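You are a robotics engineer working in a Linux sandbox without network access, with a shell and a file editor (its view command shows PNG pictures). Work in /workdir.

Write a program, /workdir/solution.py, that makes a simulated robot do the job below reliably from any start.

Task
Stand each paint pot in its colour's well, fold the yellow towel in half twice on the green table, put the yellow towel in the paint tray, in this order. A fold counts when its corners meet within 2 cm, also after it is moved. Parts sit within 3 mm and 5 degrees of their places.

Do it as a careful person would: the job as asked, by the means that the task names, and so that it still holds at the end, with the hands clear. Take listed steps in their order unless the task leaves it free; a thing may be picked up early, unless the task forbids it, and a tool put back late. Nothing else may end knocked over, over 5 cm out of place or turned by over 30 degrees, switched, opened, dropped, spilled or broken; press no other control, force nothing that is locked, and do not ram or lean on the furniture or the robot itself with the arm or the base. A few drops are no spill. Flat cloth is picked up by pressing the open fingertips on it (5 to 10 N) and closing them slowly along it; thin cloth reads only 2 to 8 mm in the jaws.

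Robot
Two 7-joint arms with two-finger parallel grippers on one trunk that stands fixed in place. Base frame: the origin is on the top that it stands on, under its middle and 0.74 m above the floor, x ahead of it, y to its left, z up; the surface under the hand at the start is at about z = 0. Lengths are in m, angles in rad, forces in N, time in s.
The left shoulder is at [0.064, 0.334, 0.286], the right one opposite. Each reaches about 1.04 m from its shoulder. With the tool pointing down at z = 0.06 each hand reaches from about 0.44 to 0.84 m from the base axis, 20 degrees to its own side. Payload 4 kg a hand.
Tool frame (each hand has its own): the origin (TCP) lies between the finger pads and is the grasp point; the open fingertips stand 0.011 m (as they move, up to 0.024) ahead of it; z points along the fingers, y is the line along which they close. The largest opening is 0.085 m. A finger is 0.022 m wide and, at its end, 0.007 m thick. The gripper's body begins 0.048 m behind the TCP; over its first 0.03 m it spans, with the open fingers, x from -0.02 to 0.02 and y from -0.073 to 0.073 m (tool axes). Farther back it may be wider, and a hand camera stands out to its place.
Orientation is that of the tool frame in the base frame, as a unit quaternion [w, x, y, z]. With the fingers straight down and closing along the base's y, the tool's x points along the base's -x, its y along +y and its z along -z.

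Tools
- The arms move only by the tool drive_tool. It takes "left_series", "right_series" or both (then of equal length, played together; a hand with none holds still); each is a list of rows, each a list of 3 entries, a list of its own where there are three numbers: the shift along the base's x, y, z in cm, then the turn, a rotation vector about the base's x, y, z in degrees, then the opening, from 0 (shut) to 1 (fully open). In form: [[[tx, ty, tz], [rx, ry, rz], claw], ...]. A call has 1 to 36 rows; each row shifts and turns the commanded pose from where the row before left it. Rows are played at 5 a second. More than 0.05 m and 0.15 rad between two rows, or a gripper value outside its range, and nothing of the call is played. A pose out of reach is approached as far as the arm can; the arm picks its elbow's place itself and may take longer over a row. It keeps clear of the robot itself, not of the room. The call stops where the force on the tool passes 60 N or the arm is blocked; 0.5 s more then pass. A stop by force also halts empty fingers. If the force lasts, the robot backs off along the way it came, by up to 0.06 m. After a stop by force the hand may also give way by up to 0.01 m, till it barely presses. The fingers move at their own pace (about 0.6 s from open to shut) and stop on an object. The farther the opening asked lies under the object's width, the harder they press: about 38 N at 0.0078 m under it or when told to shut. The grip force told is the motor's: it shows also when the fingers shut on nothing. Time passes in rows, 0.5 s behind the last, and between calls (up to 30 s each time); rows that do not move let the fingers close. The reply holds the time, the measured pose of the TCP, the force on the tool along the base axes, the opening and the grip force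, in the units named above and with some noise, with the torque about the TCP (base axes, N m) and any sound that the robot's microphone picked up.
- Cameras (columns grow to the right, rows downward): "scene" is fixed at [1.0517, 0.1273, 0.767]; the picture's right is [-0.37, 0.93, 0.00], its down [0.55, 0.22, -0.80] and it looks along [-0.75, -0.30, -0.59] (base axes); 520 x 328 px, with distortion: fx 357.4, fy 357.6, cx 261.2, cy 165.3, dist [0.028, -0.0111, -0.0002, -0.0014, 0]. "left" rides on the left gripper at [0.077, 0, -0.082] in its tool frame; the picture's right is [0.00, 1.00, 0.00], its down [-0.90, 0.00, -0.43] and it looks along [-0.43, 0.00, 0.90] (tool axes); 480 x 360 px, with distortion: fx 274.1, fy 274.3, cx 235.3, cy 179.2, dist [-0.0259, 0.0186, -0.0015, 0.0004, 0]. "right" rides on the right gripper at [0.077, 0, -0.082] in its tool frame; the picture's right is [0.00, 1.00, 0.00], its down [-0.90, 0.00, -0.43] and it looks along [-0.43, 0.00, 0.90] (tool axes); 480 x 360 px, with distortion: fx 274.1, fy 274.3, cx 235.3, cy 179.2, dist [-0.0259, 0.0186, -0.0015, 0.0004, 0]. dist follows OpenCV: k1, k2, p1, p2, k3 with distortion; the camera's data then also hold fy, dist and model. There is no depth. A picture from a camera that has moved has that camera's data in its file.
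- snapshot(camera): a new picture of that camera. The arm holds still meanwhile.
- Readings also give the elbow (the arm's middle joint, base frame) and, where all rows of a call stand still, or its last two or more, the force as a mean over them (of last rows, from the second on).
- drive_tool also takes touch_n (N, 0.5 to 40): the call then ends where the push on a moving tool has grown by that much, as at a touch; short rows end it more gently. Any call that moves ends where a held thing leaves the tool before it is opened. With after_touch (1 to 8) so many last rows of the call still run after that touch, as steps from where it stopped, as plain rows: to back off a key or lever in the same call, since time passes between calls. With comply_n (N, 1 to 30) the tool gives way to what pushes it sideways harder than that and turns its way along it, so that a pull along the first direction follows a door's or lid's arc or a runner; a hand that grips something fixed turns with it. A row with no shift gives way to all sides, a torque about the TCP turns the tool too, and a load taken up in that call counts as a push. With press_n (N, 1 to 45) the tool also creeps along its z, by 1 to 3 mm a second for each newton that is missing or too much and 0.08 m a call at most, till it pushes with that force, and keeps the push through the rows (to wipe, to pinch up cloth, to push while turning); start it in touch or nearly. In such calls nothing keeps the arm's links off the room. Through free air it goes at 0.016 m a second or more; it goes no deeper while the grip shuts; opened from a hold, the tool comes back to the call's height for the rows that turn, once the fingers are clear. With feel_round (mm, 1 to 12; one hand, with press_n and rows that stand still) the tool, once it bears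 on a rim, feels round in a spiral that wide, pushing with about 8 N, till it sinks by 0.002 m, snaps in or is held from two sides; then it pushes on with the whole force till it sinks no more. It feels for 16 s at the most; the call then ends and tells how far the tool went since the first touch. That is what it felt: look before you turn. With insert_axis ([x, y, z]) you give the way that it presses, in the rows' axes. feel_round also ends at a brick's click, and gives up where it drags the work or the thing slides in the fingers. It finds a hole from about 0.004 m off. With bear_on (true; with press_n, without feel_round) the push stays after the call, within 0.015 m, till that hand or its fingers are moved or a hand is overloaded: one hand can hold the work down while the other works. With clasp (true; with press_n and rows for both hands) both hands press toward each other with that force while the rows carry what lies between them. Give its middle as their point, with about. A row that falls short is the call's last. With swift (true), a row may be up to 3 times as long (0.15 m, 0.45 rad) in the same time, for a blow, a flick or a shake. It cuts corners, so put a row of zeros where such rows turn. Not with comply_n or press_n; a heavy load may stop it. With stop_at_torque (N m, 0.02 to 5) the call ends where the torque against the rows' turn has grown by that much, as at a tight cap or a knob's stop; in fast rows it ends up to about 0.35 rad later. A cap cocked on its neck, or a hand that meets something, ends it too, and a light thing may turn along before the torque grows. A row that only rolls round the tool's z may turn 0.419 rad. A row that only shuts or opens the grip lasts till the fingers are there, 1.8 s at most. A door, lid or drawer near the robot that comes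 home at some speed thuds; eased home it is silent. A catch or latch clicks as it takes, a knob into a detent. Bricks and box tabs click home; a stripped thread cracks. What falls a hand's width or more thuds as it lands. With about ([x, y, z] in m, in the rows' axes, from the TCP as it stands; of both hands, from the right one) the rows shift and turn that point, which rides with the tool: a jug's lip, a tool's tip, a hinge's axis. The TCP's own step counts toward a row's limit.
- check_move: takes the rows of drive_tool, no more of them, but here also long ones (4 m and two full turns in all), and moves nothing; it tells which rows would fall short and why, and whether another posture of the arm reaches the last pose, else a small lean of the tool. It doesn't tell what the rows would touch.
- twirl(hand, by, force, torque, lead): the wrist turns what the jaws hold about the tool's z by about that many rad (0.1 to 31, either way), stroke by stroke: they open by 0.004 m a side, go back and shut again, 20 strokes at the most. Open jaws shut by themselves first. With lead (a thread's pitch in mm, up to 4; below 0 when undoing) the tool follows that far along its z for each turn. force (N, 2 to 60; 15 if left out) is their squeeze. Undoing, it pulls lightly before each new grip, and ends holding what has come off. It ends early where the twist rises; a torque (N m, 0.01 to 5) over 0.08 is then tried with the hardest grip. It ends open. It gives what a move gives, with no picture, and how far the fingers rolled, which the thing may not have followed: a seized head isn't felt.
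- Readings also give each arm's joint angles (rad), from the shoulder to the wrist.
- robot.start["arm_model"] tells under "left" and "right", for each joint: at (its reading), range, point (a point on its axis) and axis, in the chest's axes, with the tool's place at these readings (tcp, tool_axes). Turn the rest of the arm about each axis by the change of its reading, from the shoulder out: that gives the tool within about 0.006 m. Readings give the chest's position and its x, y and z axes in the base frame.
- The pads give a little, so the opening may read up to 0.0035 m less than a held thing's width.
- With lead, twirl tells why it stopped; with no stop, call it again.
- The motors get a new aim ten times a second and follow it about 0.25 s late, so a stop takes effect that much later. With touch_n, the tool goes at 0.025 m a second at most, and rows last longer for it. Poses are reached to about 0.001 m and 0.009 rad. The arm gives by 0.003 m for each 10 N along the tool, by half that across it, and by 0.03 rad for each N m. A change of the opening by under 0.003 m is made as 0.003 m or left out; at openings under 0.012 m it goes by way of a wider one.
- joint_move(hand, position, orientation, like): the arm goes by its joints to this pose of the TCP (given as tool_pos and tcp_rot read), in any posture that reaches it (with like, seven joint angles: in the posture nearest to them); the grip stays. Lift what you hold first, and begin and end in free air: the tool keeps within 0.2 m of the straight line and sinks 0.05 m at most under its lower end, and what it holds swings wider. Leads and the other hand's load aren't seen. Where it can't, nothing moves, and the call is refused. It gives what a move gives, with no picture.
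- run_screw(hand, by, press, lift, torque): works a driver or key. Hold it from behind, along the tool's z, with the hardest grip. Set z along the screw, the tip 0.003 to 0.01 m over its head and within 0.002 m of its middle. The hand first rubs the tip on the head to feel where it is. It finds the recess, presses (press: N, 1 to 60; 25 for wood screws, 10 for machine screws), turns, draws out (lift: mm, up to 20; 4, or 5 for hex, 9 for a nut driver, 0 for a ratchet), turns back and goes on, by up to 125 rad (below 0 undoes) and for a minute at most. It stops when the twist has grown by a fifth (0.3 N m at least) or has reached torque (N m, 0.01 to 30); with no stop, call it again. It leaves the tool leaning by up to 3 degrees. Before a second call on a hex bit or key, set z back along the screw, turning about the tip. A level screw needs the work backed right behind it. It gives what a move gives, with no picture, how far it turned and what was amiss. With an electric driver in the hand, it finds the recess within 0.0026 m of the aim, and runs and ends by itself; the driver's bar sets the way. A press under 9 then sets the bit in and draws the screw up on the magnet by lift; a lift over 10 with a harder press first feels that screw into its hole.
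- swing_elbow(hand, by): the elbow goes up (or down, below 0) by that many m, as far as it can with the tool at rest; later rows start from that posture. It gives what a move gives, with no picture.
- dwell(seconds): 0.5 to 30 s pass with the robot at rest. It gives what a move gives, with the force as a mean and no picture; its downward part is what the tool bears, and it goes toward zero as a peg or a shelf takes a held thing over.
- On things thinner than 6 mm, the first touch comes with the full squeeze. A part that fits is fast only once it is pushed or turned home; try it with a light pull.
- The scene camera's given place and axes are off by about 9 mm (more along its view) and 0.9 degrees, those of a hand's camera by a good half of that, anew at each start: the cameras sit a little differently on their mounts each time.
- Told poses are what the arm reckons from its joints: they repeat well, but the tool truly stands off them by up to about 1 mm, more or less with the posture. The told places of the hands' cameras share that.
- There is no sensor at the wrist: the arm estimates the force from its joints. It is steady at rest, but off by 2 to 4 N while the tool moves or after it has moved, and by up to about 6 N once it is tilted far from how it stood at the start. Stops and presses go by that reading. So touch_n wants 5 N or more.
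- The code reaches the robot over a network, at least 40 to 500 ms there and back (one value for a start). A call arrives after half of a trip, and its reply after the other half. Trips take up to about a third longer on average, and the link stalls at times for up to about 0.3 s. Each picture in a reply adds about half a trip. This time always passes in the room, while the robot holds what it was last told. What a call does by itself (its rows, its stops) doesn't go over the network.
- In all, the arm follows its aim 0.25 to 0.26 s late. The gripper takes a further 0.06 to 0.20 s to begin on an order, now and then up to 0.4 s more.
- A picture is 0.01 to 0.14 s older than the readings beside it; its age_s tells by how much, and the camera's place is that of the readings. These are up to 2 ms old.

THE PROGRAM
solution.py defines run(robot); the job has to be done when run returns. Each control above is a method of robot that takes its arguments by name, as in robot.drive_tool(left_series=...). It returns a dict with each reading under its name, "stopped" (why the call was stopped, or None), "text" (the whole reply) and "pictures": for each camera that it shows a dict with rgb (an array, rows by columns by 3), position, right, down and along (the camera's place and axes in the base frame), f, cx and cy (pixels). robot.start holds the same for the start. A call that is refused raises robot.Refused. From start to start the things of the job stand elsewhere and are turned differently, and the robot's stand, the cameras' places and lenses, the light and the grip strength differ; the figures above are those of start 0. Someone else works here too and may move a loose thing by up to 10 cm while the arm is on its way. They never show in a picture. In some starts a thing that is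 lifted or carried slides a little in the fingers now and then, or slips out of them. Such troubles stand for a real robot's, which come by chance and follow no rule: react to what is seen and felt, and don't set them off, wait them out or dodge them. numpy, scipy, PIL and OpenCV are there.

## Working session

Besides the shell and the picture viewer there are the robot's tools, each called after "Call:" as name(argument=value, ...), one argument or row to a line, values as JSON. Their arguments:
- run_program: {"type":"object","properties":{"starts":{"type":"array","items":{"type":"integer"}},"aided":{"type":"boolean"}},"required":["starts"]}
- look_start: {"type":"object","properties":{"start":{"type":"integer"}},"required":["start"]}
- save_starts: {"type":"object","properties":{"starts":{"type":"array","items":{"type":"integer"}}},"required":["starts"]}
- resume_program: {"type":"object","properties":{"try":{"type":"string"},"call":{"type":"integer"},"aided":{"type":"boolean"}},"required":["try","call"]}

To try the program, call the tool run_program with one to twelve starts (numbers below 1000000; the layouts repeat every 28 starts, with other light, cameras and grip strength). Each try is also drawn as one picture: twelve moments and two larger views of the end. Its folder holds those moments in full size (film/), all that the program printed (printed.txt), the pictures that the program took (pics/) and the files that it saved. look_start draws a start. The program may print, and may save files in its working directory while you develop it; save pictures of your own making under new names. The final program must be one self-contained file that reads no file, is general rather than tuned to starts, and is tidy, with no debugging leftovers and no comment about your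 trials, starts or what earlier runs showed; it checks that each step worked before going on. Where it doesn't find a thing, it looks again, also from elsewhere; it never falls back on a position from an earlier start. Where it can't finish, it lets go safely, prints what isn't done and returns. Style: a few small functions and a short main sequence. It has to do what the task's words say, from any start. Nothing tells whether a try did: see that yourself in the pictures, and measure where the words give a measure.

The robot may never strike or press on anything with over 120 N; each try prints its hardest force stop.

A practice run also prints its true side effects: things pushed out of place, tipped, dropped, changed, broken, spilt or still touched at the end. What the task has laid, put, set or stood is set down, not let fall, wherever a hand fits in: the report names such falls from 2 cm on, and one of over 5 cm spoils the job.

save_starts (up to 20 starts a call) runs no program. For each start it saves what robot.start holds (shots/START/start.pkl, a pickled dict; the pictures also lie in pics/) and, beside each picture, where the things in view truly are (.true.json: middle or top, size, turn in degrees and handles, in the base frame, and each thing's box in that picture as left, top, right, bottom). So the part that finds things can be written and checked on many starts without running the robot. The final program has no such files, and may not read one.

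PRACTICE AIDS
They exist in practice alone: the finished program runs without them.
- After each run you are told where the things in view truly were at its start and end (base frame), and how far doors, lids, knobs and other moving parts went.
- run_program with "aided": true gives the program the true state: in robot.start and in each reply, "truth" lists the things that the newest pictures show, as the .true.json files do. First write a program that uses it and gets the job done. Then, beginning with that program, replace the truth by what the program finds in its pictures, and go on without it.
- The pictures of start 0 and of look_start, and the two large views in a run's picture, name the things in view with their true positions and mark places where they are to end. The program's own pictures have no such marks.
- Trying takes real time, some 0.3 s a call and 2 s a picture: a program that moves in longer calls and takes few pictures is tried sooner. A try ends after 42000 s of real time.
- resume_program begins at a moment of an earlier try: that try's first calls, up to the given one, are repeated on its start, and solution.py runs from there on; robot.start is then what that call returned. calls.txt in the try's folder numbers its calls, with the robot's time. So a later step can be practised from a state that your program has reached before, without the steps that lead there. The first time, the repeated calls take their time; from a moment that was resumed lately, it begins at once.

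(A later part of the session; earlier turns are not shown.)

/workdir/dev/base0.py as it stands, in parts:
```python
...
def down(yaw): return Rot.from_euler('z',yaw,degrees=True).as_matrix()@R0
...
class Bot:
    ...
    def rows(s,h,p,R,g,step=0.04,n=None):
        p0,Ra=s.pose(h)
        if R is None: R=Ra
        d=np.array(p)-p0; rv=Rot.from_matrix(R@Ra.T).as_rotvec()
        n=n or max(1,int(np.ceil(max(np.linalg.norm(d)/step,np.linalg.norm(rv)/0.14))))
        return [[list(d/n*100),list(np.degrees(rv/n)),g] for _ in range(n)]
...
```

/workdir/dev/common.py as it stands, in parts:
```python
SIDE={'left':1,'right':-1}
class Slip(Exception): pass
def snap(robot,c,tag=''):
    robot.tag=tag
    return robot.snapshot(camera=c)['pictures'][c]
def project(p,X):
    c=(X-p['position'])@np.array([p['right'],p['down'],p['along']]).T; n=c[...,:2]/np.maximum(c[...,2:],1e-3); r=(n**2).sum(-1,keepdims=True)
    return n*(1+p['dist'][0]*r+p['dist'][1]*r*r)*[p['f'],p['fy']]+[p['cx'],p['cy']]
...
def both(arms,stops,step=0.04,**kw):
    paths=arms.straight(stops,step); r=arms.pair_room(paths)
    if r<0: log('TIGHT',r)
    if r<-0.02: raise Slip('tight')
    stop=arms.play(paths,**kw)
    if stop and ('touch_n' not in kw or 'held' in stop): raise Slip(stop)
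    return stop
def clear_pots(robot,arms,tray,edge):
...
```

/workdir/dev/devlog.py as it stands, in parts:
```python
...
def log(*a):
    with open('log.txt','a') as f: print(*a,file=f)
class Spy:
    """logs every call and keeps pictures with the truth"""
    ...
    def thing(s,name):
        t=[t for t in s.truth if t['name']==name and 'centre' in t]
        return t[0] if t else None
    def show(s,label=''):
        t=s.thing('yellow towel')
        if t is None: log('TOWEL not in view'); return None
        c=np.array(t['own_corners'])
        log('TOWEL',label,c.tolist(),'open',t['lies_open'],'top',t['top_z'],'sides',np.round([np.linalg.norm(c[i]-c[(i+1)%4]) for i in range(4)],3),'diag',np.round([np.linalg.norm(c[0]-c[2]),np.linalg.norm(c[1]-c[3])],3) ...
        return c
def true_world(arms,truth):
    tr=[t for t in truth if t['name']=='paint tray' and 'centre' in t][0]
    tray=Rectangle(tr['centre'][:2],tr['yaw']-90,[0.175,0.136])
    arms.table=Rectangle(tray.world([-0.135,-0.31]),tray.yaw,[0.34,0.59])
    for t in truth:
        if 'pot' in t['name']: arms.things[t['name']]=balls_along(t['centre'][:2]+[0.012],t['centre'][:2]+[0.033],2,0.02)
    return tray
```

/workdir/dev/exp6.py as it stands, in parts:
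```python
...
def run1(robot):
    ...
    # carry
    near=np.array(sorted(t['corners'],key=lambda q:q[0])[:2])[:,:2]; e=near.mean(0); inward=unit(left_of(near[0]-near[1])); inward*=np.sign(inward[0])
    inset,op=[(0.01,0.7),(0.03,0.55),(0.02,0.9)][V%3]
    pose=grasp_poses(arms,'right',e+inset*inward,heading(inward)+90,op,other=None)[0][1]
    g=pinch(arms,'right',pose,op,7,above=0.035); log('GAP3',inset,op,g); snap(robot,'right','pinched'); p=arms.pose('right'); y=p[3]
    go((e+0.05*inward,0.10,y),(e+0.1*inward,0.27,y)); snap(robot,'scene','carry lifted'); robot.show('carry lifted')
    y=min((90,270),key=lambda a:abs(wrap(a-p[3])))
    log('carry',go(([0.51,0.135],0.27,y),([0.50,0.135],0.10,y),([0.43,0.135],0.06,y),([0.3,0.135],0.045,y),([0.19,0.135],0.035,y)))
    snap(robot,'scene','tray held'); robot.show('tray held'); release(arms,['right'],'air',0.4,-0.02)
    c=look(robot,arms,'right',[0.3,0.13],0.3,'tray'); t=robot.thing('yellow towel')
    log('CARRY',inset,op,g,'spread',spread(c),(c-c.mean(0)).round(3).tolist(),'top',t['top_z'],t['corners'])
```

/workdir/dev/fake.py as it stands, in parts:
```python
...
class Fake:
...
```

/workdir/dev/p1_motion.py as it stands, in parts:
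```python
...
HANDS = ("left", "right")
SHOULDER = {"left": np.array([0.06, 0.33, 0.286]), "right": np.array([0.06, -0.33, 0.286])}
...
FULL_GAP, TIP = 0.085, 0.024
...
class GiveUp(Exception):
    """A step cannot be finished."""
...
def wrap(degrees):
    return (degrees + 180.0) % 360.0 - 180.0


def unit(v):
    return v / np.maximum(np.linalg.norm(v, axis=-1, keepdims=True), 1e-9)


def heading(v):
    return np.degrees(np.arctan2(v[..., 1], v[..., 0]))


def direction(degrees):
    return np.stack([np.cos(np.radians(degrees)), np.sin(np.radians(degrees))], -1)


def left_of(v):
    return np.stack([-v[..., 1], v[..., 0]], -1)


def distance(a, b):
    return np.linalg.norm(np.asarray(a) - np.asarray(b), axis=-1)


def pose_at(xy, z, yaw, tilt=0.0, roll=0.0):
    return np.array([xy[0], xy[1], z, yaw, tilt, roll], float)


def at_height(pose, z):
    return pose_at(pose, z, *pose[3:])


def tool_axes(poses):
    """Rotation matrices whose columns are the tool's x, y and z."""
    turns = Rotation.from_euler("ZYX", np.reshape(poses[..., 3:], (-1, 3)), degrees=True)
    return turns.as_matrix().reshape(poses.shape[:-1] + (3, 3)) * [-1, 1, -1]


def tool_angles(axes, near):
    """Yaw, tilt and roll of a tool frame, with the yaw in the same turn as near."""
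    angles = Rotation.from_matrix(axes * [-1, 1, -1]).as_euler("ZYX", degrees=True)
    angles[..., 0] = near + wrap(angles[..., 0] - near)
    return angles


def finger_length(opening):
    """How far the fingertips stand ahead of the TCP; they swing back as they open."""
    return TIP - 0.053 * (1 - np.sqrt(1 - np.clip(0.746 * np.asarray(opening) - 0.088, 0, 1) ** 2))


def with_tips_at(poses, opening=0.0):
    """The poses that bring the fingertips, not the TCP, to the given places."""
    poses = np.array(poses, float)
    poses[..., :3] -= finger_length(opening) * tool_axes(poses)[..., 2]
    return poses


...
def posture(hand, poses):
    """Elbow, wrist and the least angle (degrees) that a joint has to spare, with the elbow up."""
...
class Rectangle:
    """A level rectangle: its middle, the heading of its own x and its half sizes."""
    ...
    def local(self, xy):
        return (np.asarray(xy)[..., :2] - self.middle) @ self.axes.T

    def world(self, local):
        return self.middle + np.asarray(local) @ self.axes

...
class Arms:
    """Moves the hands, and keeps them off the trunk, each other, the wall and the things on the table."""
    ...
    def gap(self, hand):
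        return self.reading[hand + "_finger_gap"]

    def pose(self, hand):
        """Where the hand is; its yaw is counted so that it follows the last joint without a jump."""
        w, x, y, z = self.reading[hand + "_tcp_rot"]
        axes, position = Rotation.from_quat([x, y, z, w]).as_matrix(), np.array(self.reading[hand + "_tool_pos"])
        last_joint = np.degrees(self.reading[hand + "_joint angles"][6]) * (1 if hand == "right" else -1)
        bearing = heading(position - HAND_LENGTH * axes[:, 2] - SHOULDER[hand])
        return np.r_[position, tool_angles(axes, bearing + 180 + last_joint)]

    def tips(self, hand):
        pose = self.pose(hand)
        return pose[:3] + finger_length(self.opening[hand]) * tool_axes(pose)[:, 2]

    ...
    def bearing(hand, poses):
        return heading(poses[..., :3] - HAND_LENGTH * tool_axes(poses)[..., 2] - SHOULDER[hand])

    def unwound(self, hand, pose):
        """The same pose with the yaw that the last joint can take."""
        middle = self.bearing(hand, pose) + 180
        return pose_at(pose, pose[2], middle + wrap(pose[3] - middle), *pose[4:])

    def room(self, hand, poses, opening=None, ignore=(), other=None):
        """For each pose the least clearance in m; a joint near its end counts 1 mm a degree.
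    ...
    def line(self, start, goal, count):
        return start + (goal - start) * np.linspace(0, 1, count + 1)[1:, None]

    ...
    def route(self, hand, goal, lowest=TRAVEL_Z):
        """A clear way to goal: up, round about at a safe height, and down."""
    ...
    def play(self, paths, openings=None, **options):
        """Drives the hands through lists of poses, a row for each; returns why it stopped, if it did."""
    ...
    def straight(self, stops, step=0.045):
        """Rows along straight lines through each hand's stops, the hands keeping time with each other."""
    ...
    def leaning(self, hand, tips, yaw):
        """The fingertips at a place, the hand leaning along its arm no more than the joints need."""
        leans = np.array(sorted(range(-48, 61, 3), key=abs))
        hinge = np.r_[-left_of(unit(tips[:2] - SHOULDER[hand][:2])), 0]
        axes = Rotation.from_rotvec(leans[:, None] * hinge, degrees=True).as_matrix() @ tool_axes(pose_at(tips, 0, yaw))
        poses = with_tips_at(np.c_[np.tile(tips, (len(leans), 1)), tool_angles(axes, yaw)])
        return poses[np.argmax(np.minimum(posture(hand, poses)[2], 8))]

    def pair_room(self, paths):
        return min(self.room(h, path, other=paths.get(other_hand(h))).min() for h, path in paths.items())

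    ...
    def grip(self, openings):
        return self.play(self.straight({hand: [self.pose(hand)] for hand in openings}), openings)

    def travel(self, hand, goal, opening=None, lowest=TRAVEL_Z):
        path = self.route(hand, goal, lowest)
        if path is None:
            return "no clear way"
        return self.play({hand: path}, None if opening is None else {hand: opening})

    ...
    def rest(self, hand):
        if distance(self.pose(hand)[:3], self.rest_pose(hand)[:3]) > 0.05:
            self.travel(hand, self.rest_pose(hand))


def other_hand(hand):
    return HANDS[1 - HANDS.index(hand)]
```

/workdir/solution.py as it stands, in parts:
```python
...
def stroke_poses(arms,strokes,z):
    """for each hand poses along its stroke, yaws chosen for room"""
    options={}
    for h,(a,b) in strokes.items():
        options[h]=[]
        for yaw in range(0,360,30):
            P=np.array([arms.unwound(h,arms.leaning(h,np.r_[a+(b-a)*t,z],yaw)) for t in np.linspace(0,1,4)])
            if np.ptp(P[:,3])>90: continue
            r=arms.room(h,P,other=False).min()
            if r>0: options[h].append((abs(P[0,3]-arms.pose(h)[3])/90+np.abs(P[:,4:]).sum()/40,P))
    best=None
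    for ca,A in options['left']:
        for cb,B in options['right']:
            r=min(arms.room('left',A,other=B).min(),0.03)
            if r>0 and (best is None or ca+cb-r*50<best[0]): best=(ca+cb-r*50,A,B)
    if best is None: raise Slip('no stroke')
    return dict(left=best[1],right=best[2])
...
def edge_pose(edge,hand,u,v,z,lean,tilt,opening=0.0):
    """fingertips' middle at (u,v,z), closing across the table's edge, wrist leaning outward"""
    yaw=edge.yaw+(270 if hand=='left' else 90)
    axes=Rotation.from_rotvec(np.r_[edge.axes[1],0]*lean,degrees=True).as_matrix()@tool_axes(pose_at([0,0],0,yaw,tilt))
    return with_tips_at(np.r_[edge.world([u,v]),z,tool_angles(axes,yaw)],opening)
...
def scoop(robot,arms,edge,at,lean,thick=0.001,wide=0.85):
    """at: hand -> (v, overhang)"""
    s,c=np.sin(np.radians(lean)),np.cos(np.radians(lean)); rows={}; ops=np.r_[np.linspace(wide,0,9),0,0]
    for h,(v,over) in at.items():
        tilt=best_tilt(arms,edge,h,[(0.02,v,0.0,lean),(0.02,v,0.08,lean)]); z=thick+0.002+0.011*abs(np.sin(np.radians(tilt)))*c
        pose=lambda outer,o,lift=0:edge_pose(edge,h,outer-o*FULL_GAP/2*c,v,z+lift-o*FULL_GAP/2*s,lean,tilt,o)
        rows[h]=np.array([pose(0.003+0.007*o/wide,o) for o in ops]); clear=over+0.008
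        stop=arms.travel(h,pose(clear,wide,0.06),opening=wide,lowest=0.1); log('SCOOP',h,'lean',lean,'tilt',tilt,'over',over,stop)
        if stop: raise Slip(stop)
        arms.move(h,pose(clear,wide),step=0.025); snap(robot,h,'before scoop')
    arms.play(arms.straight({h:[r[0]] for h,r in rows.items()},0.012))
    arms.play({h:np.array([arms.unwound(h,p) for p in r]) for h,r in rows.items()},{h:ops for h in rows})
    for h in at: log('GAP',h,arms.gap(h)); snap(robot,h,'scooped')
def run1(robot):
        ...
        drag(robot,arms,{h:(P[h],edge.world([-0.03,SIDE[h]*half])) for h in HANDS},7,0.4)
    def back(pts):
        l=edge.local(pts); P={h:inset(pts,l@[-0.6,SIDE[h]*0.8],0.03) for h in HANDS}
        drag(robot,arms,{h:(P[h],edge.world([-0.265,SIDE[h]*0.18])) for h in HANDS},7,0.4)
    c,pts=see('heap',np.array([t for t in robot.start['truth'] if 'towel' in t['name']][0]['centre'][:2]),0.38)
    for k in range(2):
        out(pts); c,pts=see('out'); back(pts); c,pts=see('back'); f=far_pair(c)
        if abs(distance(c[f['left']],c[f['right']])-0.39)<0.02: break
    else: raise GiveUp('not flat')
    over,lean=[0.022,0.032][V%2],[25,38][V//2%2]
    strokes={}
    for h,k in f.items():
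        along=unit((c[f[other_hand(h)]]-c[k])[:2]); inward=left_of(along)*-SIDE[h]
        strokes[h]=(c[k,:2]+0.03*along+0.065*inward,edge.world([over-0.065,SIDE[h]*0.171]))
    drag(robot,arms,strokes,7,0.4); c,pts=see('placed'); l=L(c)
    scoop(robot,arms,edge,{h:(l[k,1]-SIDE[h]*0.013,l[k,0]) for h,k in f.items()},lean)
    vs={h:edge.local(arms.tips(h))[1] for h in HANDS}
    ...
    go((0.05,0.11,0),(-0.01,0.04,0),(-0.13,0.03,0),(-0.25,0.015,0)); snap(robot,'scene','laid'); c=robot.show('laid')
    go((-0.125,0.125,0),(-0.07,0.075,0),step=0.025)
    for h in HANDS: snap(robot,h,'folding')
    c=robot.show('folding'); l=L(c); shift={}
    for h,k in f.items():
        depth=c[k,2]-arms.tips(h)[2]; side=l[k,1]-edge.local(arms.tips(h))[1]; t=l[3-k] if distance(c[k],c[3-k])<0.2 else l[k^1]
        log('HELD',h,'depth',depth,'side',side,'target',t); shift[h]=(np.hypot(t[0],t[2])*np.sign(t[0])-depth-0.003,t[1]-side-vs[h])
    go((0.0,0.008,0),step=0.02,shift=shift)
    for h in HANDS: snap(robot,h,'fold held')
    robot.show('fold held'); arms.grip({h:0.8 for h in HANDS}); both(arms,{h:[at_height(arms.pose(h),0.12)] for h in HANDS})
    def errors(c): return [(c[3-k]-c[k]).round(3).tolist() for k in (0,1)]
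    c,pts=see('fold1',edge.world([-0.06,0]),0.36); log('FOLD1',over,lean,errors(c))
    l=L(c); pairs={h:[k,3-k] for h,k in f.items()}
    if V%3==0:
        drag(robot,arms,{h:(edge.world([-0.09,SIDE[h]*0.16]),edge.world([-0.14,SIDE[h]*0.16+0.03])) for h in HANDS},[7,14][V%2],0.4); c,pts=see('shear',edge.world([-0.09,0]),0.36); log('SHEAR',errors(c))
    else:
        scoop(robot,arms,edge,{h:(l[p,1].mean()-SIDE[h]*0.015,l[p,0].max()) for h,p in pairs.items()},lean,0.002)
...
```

```bash
cd /workdir; cat > dev/common3.py <<'E'

def planar(hand,pose):
    elbow,wrist,_=posture(hand,pose); s=SIDE[hand]; z=tool_axes(pose)[:,2]; b=Arms.bearing(hand,pose)
    up,fore=unit(elbow-SHOULDER[hand]),unit(wrist-elbow)
    return [float(v) for v in (-s*np.radians(b),np.arcsin(up[:2]@direction(b)),0,np.arccos(up@fore),0,np.arccos(fore@z),-s*np.radians(wrap(pose[3]-b-180)))]
def untwist(robot,arms,hands=HANDS):
    for h in hands:
        q=arms.reading[h+'_joint angles']
        if abs(q[2])>0.45:
            try:
                arms.reading.update(robot.joint_move(hand=h,position=arms.reading[h+'_tool_pos'],orientation=arms.reading[h+'_tcp_rot'],like=planar(h,arms.pose(h))))
                log('UNTWIST',h,np.round(q,2),np.round(arms.reading[h+'_joint angles'],2),arms.reading['clock'])
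            except robot.Refused as e: log('UNTWIST refused',str(e)[:200])
def edge_pose(edge,hand,u,v,z,lean,tilt,opening=0.0,turn=0):
    """fingertips' middle at (u,v,z), closing across the table's edge, wrist leaning outward"""
    yaw=edge.yaw+(270 if hand=='left' else 90)+turn
    axes=Rotation.from_rotvec(np.r_[edge.axes[1],0]*lean,degrees=True).as_matrix()@tool_axes(pose_at([0,0],0,yaw,tilt))
    return with_tips_at(np.r_[edge.world([u,v]),z,tool_angles(axes,yaw)],opening)
def best_lean(arms,edge,hand,u,v,z,lean,tilt=0,free=True):
    opts=sorted([(l,t) for l in (range(-42,43,6) if free else [0]) for t in range(-40,41,4)],key=lambda a:np.hypot(*a))
    P=np.array([edge_pose(edge,hand,u,v,z,lean+l,tilt+t) for l,t in opts])
    k=int(np.argmax(np.minimum(arms.room(hand,P,other=False),0.006))); return lean+opts[k][0],tilt+opts[k][1]
def spot(arms,edge,hand,u,v,z,lean=0,tilt=0):
    return edge_pose(edge,hand,u,v,z,*best_lean(arms,edge,hand,u,v,z,lean,tilt))
def go_both(arms,goals,opening=None,lowest=0.12):
    paths={h:arms.route(h,g,lowest) for h,g in goals.items()}
    if all(p is not None for p in paths.values()):
        n=max(len(p) for p in paths.values()); paths={h:np.vstack([p]+[p[-1:]]*(n-len(p))) for h,p in paths.items()}
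        if arms.pair_room(paths)>0 and not arms.play(paths,None if opening is None else {h:opening for h in goals}): return
    for k in range(2):
        left=[h for h in goals if arms.travel(h,goals[h],opening,lowest)]
        if not left: return
    raise Slip('no way')
def mask_of(pic,xy,edge,tray):
    uv=project(pic,np.concatenate([xy,np.full(xy.shape[:2]+(1,),0.003)],-1)).astype(np.float32)
    im=np.log(cv2.remap(pic['rgb'],uv[...,0],uv[...,1],cv2.INTER_LINEAR).astype(float)+8); seen=(uv[...,0]>0)&(uv[...,0]<479)&(uv[...,1]>0)&(uv[...,1]<300)
    rg=im[...,0]-im[...,1]; gb=im[...,1]-im[...,2]; green=seen&(rg<-0.12); r0,b0=np.median(rg[green]),np.median(gb[green])
    ok=seen&(tray.depth(xy)<-0.012)&(rg-r0>0.2); yellow=ndimage.binary_opening(ok&(gb-b0>0.3),iterations=1)
    return ok&ndimage.binary_dilation(yellow,iterations=8)&(yellow|(im[...,0]>np.median(im[...,0][green])))
def survey(robot,arms,edge,tray,tag):
    go_both(arms,{h:spot(arms,edge,h,-0.11,SIDE[h]*0.185,0.27,10) for h in HANDS},1.0); untwist(robot,arms)
    g=np.mgrid[-0.45:0.07:0.002,-0.35:0.35:0.002].transpose(1,2,0); xy=edge.world(g); m=np.zeros(g.shape[:2],bool); c=None
    for h in HANDS:
        m|=mask_of(snap(robot,h,tag),xy,edge,tray)&(SIDE[h]*g[...,1]>-0.02)
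        if robot.thing('yellow towel'): c=robot.show(tag)
    lab,n=ndimage.label(m)
    if n==0 or c is None or c[:,2].min()<-0.5: raise GiveUp('lost')
    return np.c_[edge.local(c),c[:,2]],g[ndimage.binary_fill_holes(lab==1+np.argmax(np.bincount(lab.ravel())[1:]))]
def press_poses(arms,edge,strokes,z):
    """strokes: hand -> rows of (u,v,turn)"""
    options={}
    for h,S in strokes.items():
        options[h]=[]; S=np.array(S,float); S=np.vstack([S[:1]]+[arms.line(a,b,int(distance(a[:2],b[:2])/0.09)+1) for a,b in zip(S,S[1:])]) if len(strokes)==1 else np.vstack([S[:1]]+[arms.line(a,b,3 if len(S)<5 else 1) for a,b in zip(S,S[1:])])
        for yaw in range(0,360,30):
            P=np.array([arms.unwound(h,arms.leaning(h,np.r_[edge.world(s[:2]),z],yaw+s[2])) for s in S])
            if np.abs(np.diff(P[:,3])).max()>90: continue
            if arms.room(h,P,other=False).min()>0: options[h].append((abs(P[0,3]-arms.pose(h)[3])/90+np.abs(P[:,4:]).mean()/5,P))
    if len(strokes)==1:
        if not options[h]: return None
        return {h:min(options[h],key=lambda a:a[0])[1]}
    best=None
    for ca,A in options['left']:
        for cb,B in options['right']:
            r=min(arms.room('left',A,other=B).min(),0.02)
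            if r>0 and (best is None or ca+cb-r*50<best[0]): best=(ca+cb-r*50,A,B)
    return None if best is None else dict(left=best[1],right=best[2])
def slide(robot,arms,edge,strokes,opening=0.15,press=7,step=0.025):
    z=0.005+finger_length(opening)-TIP; P=press_poses(arms,edge,strokes,z)
    if P is None: raise Slip('no stroke')
    go_both(arms,{h:at_height(p[0],0.11) for h,p in P.items()},opening)
    both(arms,{h:[p[0]] for h,p in P.items()},0.025)
    arms.play({h:np.array([arms.pose(h)]*3) for h in P},press_n=press)
    paths=arms.straight({h:[p+[0,0,arms.pose(h)[2]-P[h][0,2],0,0,0] for p in P[h][1:]] for h in P},step)
    log('DRAG',{h:np.round(s,3).tolist() for h,s in strokes.items()},arms.play(paths,press_n=press))
    for k in range(2):
        if not arms.play(arms.straight({h:[at_height(arms.pose(h),0.09)] for h in P})): break
def scoop(robot,arms,edge,at,lean,thick=0.001,wide=0.8,splay=0):
    """at: hand -> (v, overhang)"""
    s,c=np.sin(np.radians(lean)),np.cos(np.radians(lean)); rows={}; ops=np.r_[np.linspace(wide,0,9),0,0]; above={}; down={}; off=0.006+thick
    for h,(v,over) in at.items():
        tilt=best_lean(arms,edge,h,0.02,v,0.06,lean,-splay,free=False)[1]; z=thick+0.004+0.011*abs(np.sin(np.radians(tilt)))*c
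        pose=lambda outer,o,lift=0:edge_pose(edge,h,outer-o*FULL_GAP/2*c,v,z+lift-o*FULL_GAP/2*s,lean,tilt,o)
        rows[h]=np.array([pose(off+0.005*o/wide,o) for o in ops]); above[h]=pose(over+0.008,wide,0.06); down[h]=pose(over+0.008,wide)
        log('SCOOP',h,'lean',lean,'tilt',tilt,'over',round(over,4))
    go_both(arms,above,wide,0.1); both(arms,{h:[p] for h,p in down.items()},0.025)
    for h in at: snap(robot,h,'before scoop')
    arms.play(arms.straight({h:[r[0]] for h,r in rows.items()},0.012))
    arms.play({h:np.array([arms.unwound(h,p) for p in r]) for h,r in rows.items()},{h:ops for h in rows})
    for h in at: log('GAP',h,arms.gap(h),arms.reading[h+'_force']); snap(robot,h,'scooped')
    return {h:over-off for h,(v,over) in at.items()}
E
cat > dev/exp10.py <<'E'

ORDER=[1,9,15,27,24,3,5,10,14,22,25,8]
V=ORDER.index(START%28) if START%28 in ORDER else 0
def run1(robot):
    arms=Arms(robot); tray=true_world(arms,robot.truth)
    B=tray.middle[1]>0.45; edge=Rectangle(tray.world([0.205,-0.47 if B else -0.39]),tray.yaw,[0,0]); one='left' if tray.middle[1]>0.25 else 'right'
    clear_pots(robot,arms,tray,edge)
    see=lambda tag:survey(robot,arms,edge,tray,tag)
    def far_pair(c): return dict(zip(HANDS,sorted(np.argsort(c[:,0]-c[:,2])[2:],key=lambda k:-c[k,1])))
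    def inset(pts,d,by=0.027):
        p=pts[np.argmax(pts@d)]; return np.r_[p+by*unit(pts[distance(pts,p)<0.05].mean(0)-p),0]
    def flat(q): return np.r_[np.hypot(q[0],q[2]) if q[0]>0 else q[0],q[1]]
    def diagonal(pts,s):
        strokes={}
        for h in HANDS:
            corner=np.array([-SIDE[h]*s*0.125,SIDE[h]*0.178]); strokes[h]=[inset(pts,unit(corner)),np.r_[corner+[-0.165,0],0]]
        slide(robot,arms,edge,strokes)
    def hang(pts):
        P={h:inset(pts,[-0.7,SIDE[h]*0.7]) for h in HANDS}; half=min(distance(*P.values())/2+0.008,0.182)
        slide(robot,arms,edge,{h:[P[h],[-0.024,SIDE[h]*half,0],[-0.29,SIDE[h]*half,0]] for h in HANDS})
    def clean(c,pts):
        f=far_pair(c); d=distance(*[flat(c[k]) for k in f.values()]); e=[distance(c[k,:2],pts[np.argmax(pts@[0.7,SIDE[h]*0.7])]) for h,k in f.items()]
        log('CLEAN',d,e); return sum(f.values())%4==1 and max(e)<0.035,d
    def to_edge(c,over):
        f=far_pair(c); strokes={}
        for h,k in f.items():
            along=unit((c[f[other_hand(h)]]-c[k])[:2]); inward=left_of(along)*-SIDE[h]; p=flat(c[k])+0.025*along+0.075*inward
            strokes[h]=[np.r_[p,0],[over-0.05,SIDE[h]*0.176,0],[over-0.075,SIDE[h]*0.176,0]]
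        slide(robot,arms,edge,strokes)
    over,lean=[0.024,0.032][V%2],[25,36][V//2%2]
    c,pts=see('heap'); diagonal(pts,1); c,pts=see('diagonal')
    for k in range(2):
        hang(pts); c,pts=see('hung')
        if clean(c,pts)[0]:
            to_edge(c,over); c,pts=see('placed'); ok,d=clean(c,pts)
            if ok and d>0.385: break
        if k==0: diagonal(pts,-1); c,pts=see('diagonal')
    else: raise GiveUp('not flat')
    def errors(c): return [(c[3-k]-c[k]).round(3).tolist() for k in (0,1)]
    def fold(length,depth,targets,splay=0):
        vs={h:edge.local(arms.tips(h))[1] for h in depth}; span=length-np.mean(list(depth.values()))
        def go(*way,step=0.04): return both(arms,{h:[spot(arms,edge,h,u,vs[h],z,l,-splay) for u,z,l in way] for h in depth},step)
        go((0.0,0.05,lean/2),(-0.03,span*0.7,0),(0.0,span+0.01,0),(0.035,span,0)); snap(robot,'scene','hang'); robot.show('hang')
        if length<0.35: go((0.035,span-0.06,0),(-0.12,0.1,0),(-0.28,0.03,0),(-0.15,0.125,0),(-0.1,0.08,0))
        else: go((0.035,span-0.06,0),(-0.12,0.26,0),(-0.245,0.19,0),(-0.19,0.165,0),(-0.11,0.09,0))
        for h in depth: snap(robot,h,'folding')
        c=robot.show('folding'); c=np.c_[edge.local(c),c[:,2]]; T=targets(c); log('TARGETS',T,depth)
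        both(arms,{h:[spot(arms,edge,h,T[h][0]-depth[h]-0.003,T[h][1],0.008+0.011*np.sin(np.radians(splay)),0,-splay)] for h in depth},0.02)
        for h in depth: snap(robot,h,'fold held')
        robot.show('fold held'); arms.grip({h:0.8 for h in depth}); both(arms,{h:[at_height(arms.pose(h),0.12)] for h in depth})
    f=far_pair(c); depth=scoop(robot,arms,edge,{h:(c[k,1]-SIDE[h]*0.015,flat(c[k])[0]) for h,k in f.items()},lean)
    fold(0.3,depth,lambda c:{h:flat(c[3-k])-[0,SIDE[h]*0.015] for h,k in f.items()})
    c,pts=see('fold1'); log('FOLD1',over,lean,errors(c))
    ends={h:(flat(c[k])+flat(c[3-k]))/2 for h,k in f.items()}; along=unit(ends['left']-ends['right']); mid=(ends['left']+ends['right'])/2+0.075*left_of(along)
    v0=0.0 if B else 0.105; done=False
    for hands in ([HANDS,[one]] if V%3 else [[one]]):
        for s in (1,-1):
            turn=wrap(90+s*90-heading(along)); T=np.linspace(0,1,7); goal=np.array([over-0.2,v0])
            strokes={h:[np.r_[mid+(goal-mid)*t**2+SIDE[h]*0.11*(len(hands)-1)*direction(heading(along)+turn*t),turn*t] for t in T] for h in hands}
            if not done and press_poses(arms,edge,strokes,0.003) is not None:
                slide(robot,arms,edge,strokes,0.5 if len(hands)==2 else 1.0); done=True; log('TURN',hands,s); front=f['right' if s==1 else 'left']; side=-s*-1
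    if not done: raise GiveUp('no turn')
    c,pts=see('turned'); log('TURNED',errors(c)); S=(flat(c[front])+flat(c[3-front]))/2; side=np.sign(S[1]-pts[:,1].mean()); two=V//4==1
    at={h:(S[1]-side*0.075+SIDE[h]*0.058,S[0]) for h in HANDS} if two else {one:(S[1]-side*0.075,S[0])}
    depth=scoop(robot,arms,edge,at,lean,0.002,splay=12*two); rear=f['left']+f['right']-front
    fold(0.4,depth,lambda c:{h:(flat(c[rear])+flat(c[3-rear]))/2+[0,at[h][0]-S[1]] for h in at},12*two)
    def spread(c): return round(max(distance(a,b) for a in c for b in c),4)
    c,pts=see('fold2'); log('FOLD2',two,spread(c),(c-c.mean(0)).round(3).tolist()); S=np.mean([flat(q) for q in c],0); mid=S+[-0.09,-side*0.075]
    slide(robot,arms,edge,{one:[np.r_[mid,0],np.r_[over+0.002-0.09,mid[1],0]]},0.8); c,pts=see('slid'); log('SLID',spread(c)); S=np.mean([flat(q) for q in c],0)
    arms.rest(other_hand(one)); v=S[1]-side*[0.075,0.045][V%2]; scoop(robot,arms,edge,{one:(v,S[0])},lean,0.004)
    both(arms,{one:[spot(arms,edge,one,u,v,z,l) for u,z,l in((0,0.05,lean/2),(-0.04,0.17,0),(-0.08,0.27,0))]}); snap(robot,'scene','carry'); robot.show('carry')
    vt=edge.local(tray.world([0,0.025]))[1]+(v-S[1]+side*0.075)
    both(arms,{one:[spot(arms,edge,one,u,vv,z) for u,vv,z in((-0.08,vt,0.27),(-0.07,vt,0.2),(-0.12,vt,0.165),(-0.25,vt,0.05),(-0.285,vt,0.016))]},0.035)
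    snap(robot,one,'tray held'); arms.grip({one:0.8}); both(arms,{one:[at_height(arms.pose(one),0.2)]}); snap(robot,one,'tray'); snap(robot,'scene','tray'); c=robot.show('tray'); log('TRAY',spread(c),(c-c.mean(0)).round(3).tolist())
E
cat > dev/fake10.py <<'E'
import sys; sys.path.insert(0,'/workdir/dev')
from fake import *
import cv2
class F(Fake):
    k=0
    def swing_elbow(s,**k): return dict(s.r,text='')
    def joint_move(s,**k): return dict(s.r,text='')
    def drive_tool(s,**kw): return dict(Fake.drive_tool(s,**kw),stopped=None)
    def snapshot(s,camera):
        t=[t for t in s.truth if t['name']=='yellow towel'][0]; tag=s.m._tag(); E=s.edge; v=s.v0
        W=lambda L:[list(E.world(p[:2]))+[p[2] if len(p)>2 else 0] for p in L]
        if tag=='heap': s.poly=t['corners']
        if tag=='diagonal': s.poly=t['own_corners']=W([[-0.02,-0.2],[-0.12,0.05],[-0.31,0.2],[-0.28,-0.17]])
        if tag=='hung': s.poly=t['own_corners']=W([[-0.02,-0.2],[-0.02,0.2],[-0.32,0.2],[-0.32,-0.2]])
        if tag=='placed': s.poly=t['own_corners']=W([[0.02,-0.2],[0.02,0.2],[-0.28,0.2],[-0.28,-0.2]])
        if tag=='fold1': t['own_corners']=W([[-0.01,-0.2],[-0.01,0.2],[-0.01,0.2],[-0.01,-0.2]]); s.poly=W([[-0.01,-0.2],[-0.01,0.2],[-0.16,0.2],[-0.16,-0.2]]); s.k=1
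        if tag=='folding': t['own_corners']=W([[-0.01,v+0.075]]*4 if s.k else [[-0.07,-0.2,0.095],[-0.07,0.2,0.095],[-0.01,0.2],[-0.01,-0.2]])
        if tag=='turned': t['own_corners']=W([[0.025,v+0.075]]*4); s.poly=W([[0.025,v+0.075],[0.025,v-0.075],[-0.375,v-0.075],[-0.375,v+0.075]])
        if tag=='slid': t['own_corners']=W([[0.025,v+0.075]]*4)
        return dict(stopped=None,pictures=s.start['pictures'],truth=s.truth)
for n in sys.argv[1:]:
    d=f'/tmp/fake_start{n}'; os.system(f'rm -rf {d}; mkdir -p {d}'); os.chdir(d)
    spec=importlib.util.spec_from_file_location('sol','/workdir/solution.py');mod=importlib.util.module_from_spec(spec);spec.loader.exec_module(mod)
    f=F(int(n)%28,mod); spy=mod.Spy(f); mod._tag=lambda:spy.tag
    tray=mod.true_world(mod.Arms(f),f.truth); B=tray.middle[1]>0.45; f.edge=mod.Rectangle(tray.world([0.205,-0.47 if B else -0.39]),tray.yaw,[0,0]); f.v0=0 if B else 0.105
    def mask_of(pic,xy,edge,tray):
        g=xy.reshape(-1,2); P=cv2.convexHull(np.float32(f.poly)[:,:2].copy())[:,0]
        cr=np.array([(b-a)[0]*(g-a)[:,1]-(b-a)[1]*(g-a)[:,0] for a,b in zip(P,np.roll(P,1,0))]); return ((cr>=0).all(0)|(cr<=0).all(0)).reshape(xy.shape[:2])
    mod.mask_of=mask_of
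    try: mod.run1(spy)
    except (mod.GiveUp,mod.Slip) as e: print('giveup',e)
    print(n,'clock',f.r['clock'],flush=True); os.system('grep -E "TIGHT|SLIP|no clear|SCOOP|TURN |TRAY" log.txt | cut -c1-60 | tr "\\n" ";"; echo')
E
cat dev/p1_motion.py dev/devlog.py dev/common.py dev/common3.py dev/exp10.py > solution.py; time python3 dev/fake10.py 1 15 27 24 5 10 8
```

```text
giveup tight
1 clock 115.30000000000004
SCOOP left lean 25 tilt -8 over 0.02;SCOOP right lean 25 tilt 0 over 0.02;TURN ['right'] 1;SCOOP right lean 25 tilt 0 over 0.025;TIGHT -0.05695562851804853;
giveup tight
15 clock 108.6000000000001
SCOOP left lean 36 tilt -20 over 0.02;SCOOP right lean 36 tilt 0 over 0.02;TIGHT -0.01253520557324763;TURN ('left', 'right') 1;SCOOP right lean 36 tilt 0 over 0.025;TIGHT -0.010352407155737764;TIGHT -0.056955083655284774;
giveup tight
27 clock 125.7000000000001
SCOOP left lean 36 tilt -20 over 0.02;SCOOP right lean 36 tilt 0 over 0.02;TIGHT -0.01253520557324763;TURN ['right'] 1;SCOOP right lean 36 tilt 0 over 0.025;TIGHT -0.010352407155737764;TIGHT -0.05695551661302495;
24 clock 164.59999999999988
SCOOP left lean 25 tilt 0 over 0.02;SCOOP right lean 25 tilt 0 over 0.02;TURN ('left', 'right') 1;SCOOP left lean 25 tilt -12 over 0.025;SCOOP right lean 25 tilt -12 over 0.025;SCOOP left lean 25 tilt 0 over 0.025;TRAY 0.0 [[0.0, 0.0, 0.0], [0.0, 0.0, 0.0], [0.0, 0.0, 0.0],;
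giveup tight
5 clock 141.39999999999998
SCOOP left lean 36 tilt -20 over 0.02;SCOOP right lean 36 tilt 0 over 0.02;TIGHT -0.01253520557324763;TURN ['right'] 1;SCOOP left lean 36 tilt -24 over 0.025;SCOOP right lean 36 tilt -12 over 0.025;TIGHT -0.012791743245944377;TIGHT -0.0390971508794592;
giveup tight
10 clock 142.30000000000004
SCOOP left lean 36 tilt -20 over 0.02;SCOOP right lean 36 tilt 0 over 0.02;TIGHT -0.01253520557324763;TURN ('left', 'right') 1;SCOOP left lean 36 tilt -24 over 0.025;SCOOP right lean 36 tilt -12 over 0.025;TIGHT -0.012791743245944377;TIGHT -0.03910309676970043;
8 clock 170.89999999999984
SCOOP left lean 36 tilt 0 over 0.02;SCOOP right lean 36 tilt 0 over 0.02;TIGHT -0.011352407155737765;TURN ('left', 'right') 1;SCOOP left lean 36 tilt -4 over 0.025;TIGHT -0.009902349014664663;SCOOP left lean 36 tilt 0 over 0.025;TIGHT -0.008352407155737755;TRAY 0.0 [[0.0, 0.0, 0.0], [0.0, 0.0, 0.0], [0.0, 0.0, 0.0],;
real	0m22.100s
user	0m21.218s
sys	0m0.996s
```

```bash
cd /workdir; ls; wc -l dev/*.py
```

```text
dev
pics
runs
shots
solution.py
start0
viz
    35 dev/base0.py
    85 dev/base1.py
   103 dev/common.py
    29 dev/common2.py
    90 dev/common3.py
    44 dev/devlog.py
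    30 dev/exp1.py
    74 dev/exp10.py
    26 dev/exp2.py
    88 dev/exp3.py
   126 dev/exp4.py
   121 dev/exp5.py
   172 dev/exp6.py
   228 dev/exp7.py
    47 dev/exp8.py
    85 dev/exp9.py
    30 dev/fake.py
    32 dev/fake10.py
    24 dev/fake6.py
    32 dev/fake7.py
    18 dev/fake8.py
    27 dev/fake9.py
   349 dev/p1_motion.py
   310 dev/p1_old.py
    14 dev/pinchlog.py
    57 dev/viz.py
  2276 total
```

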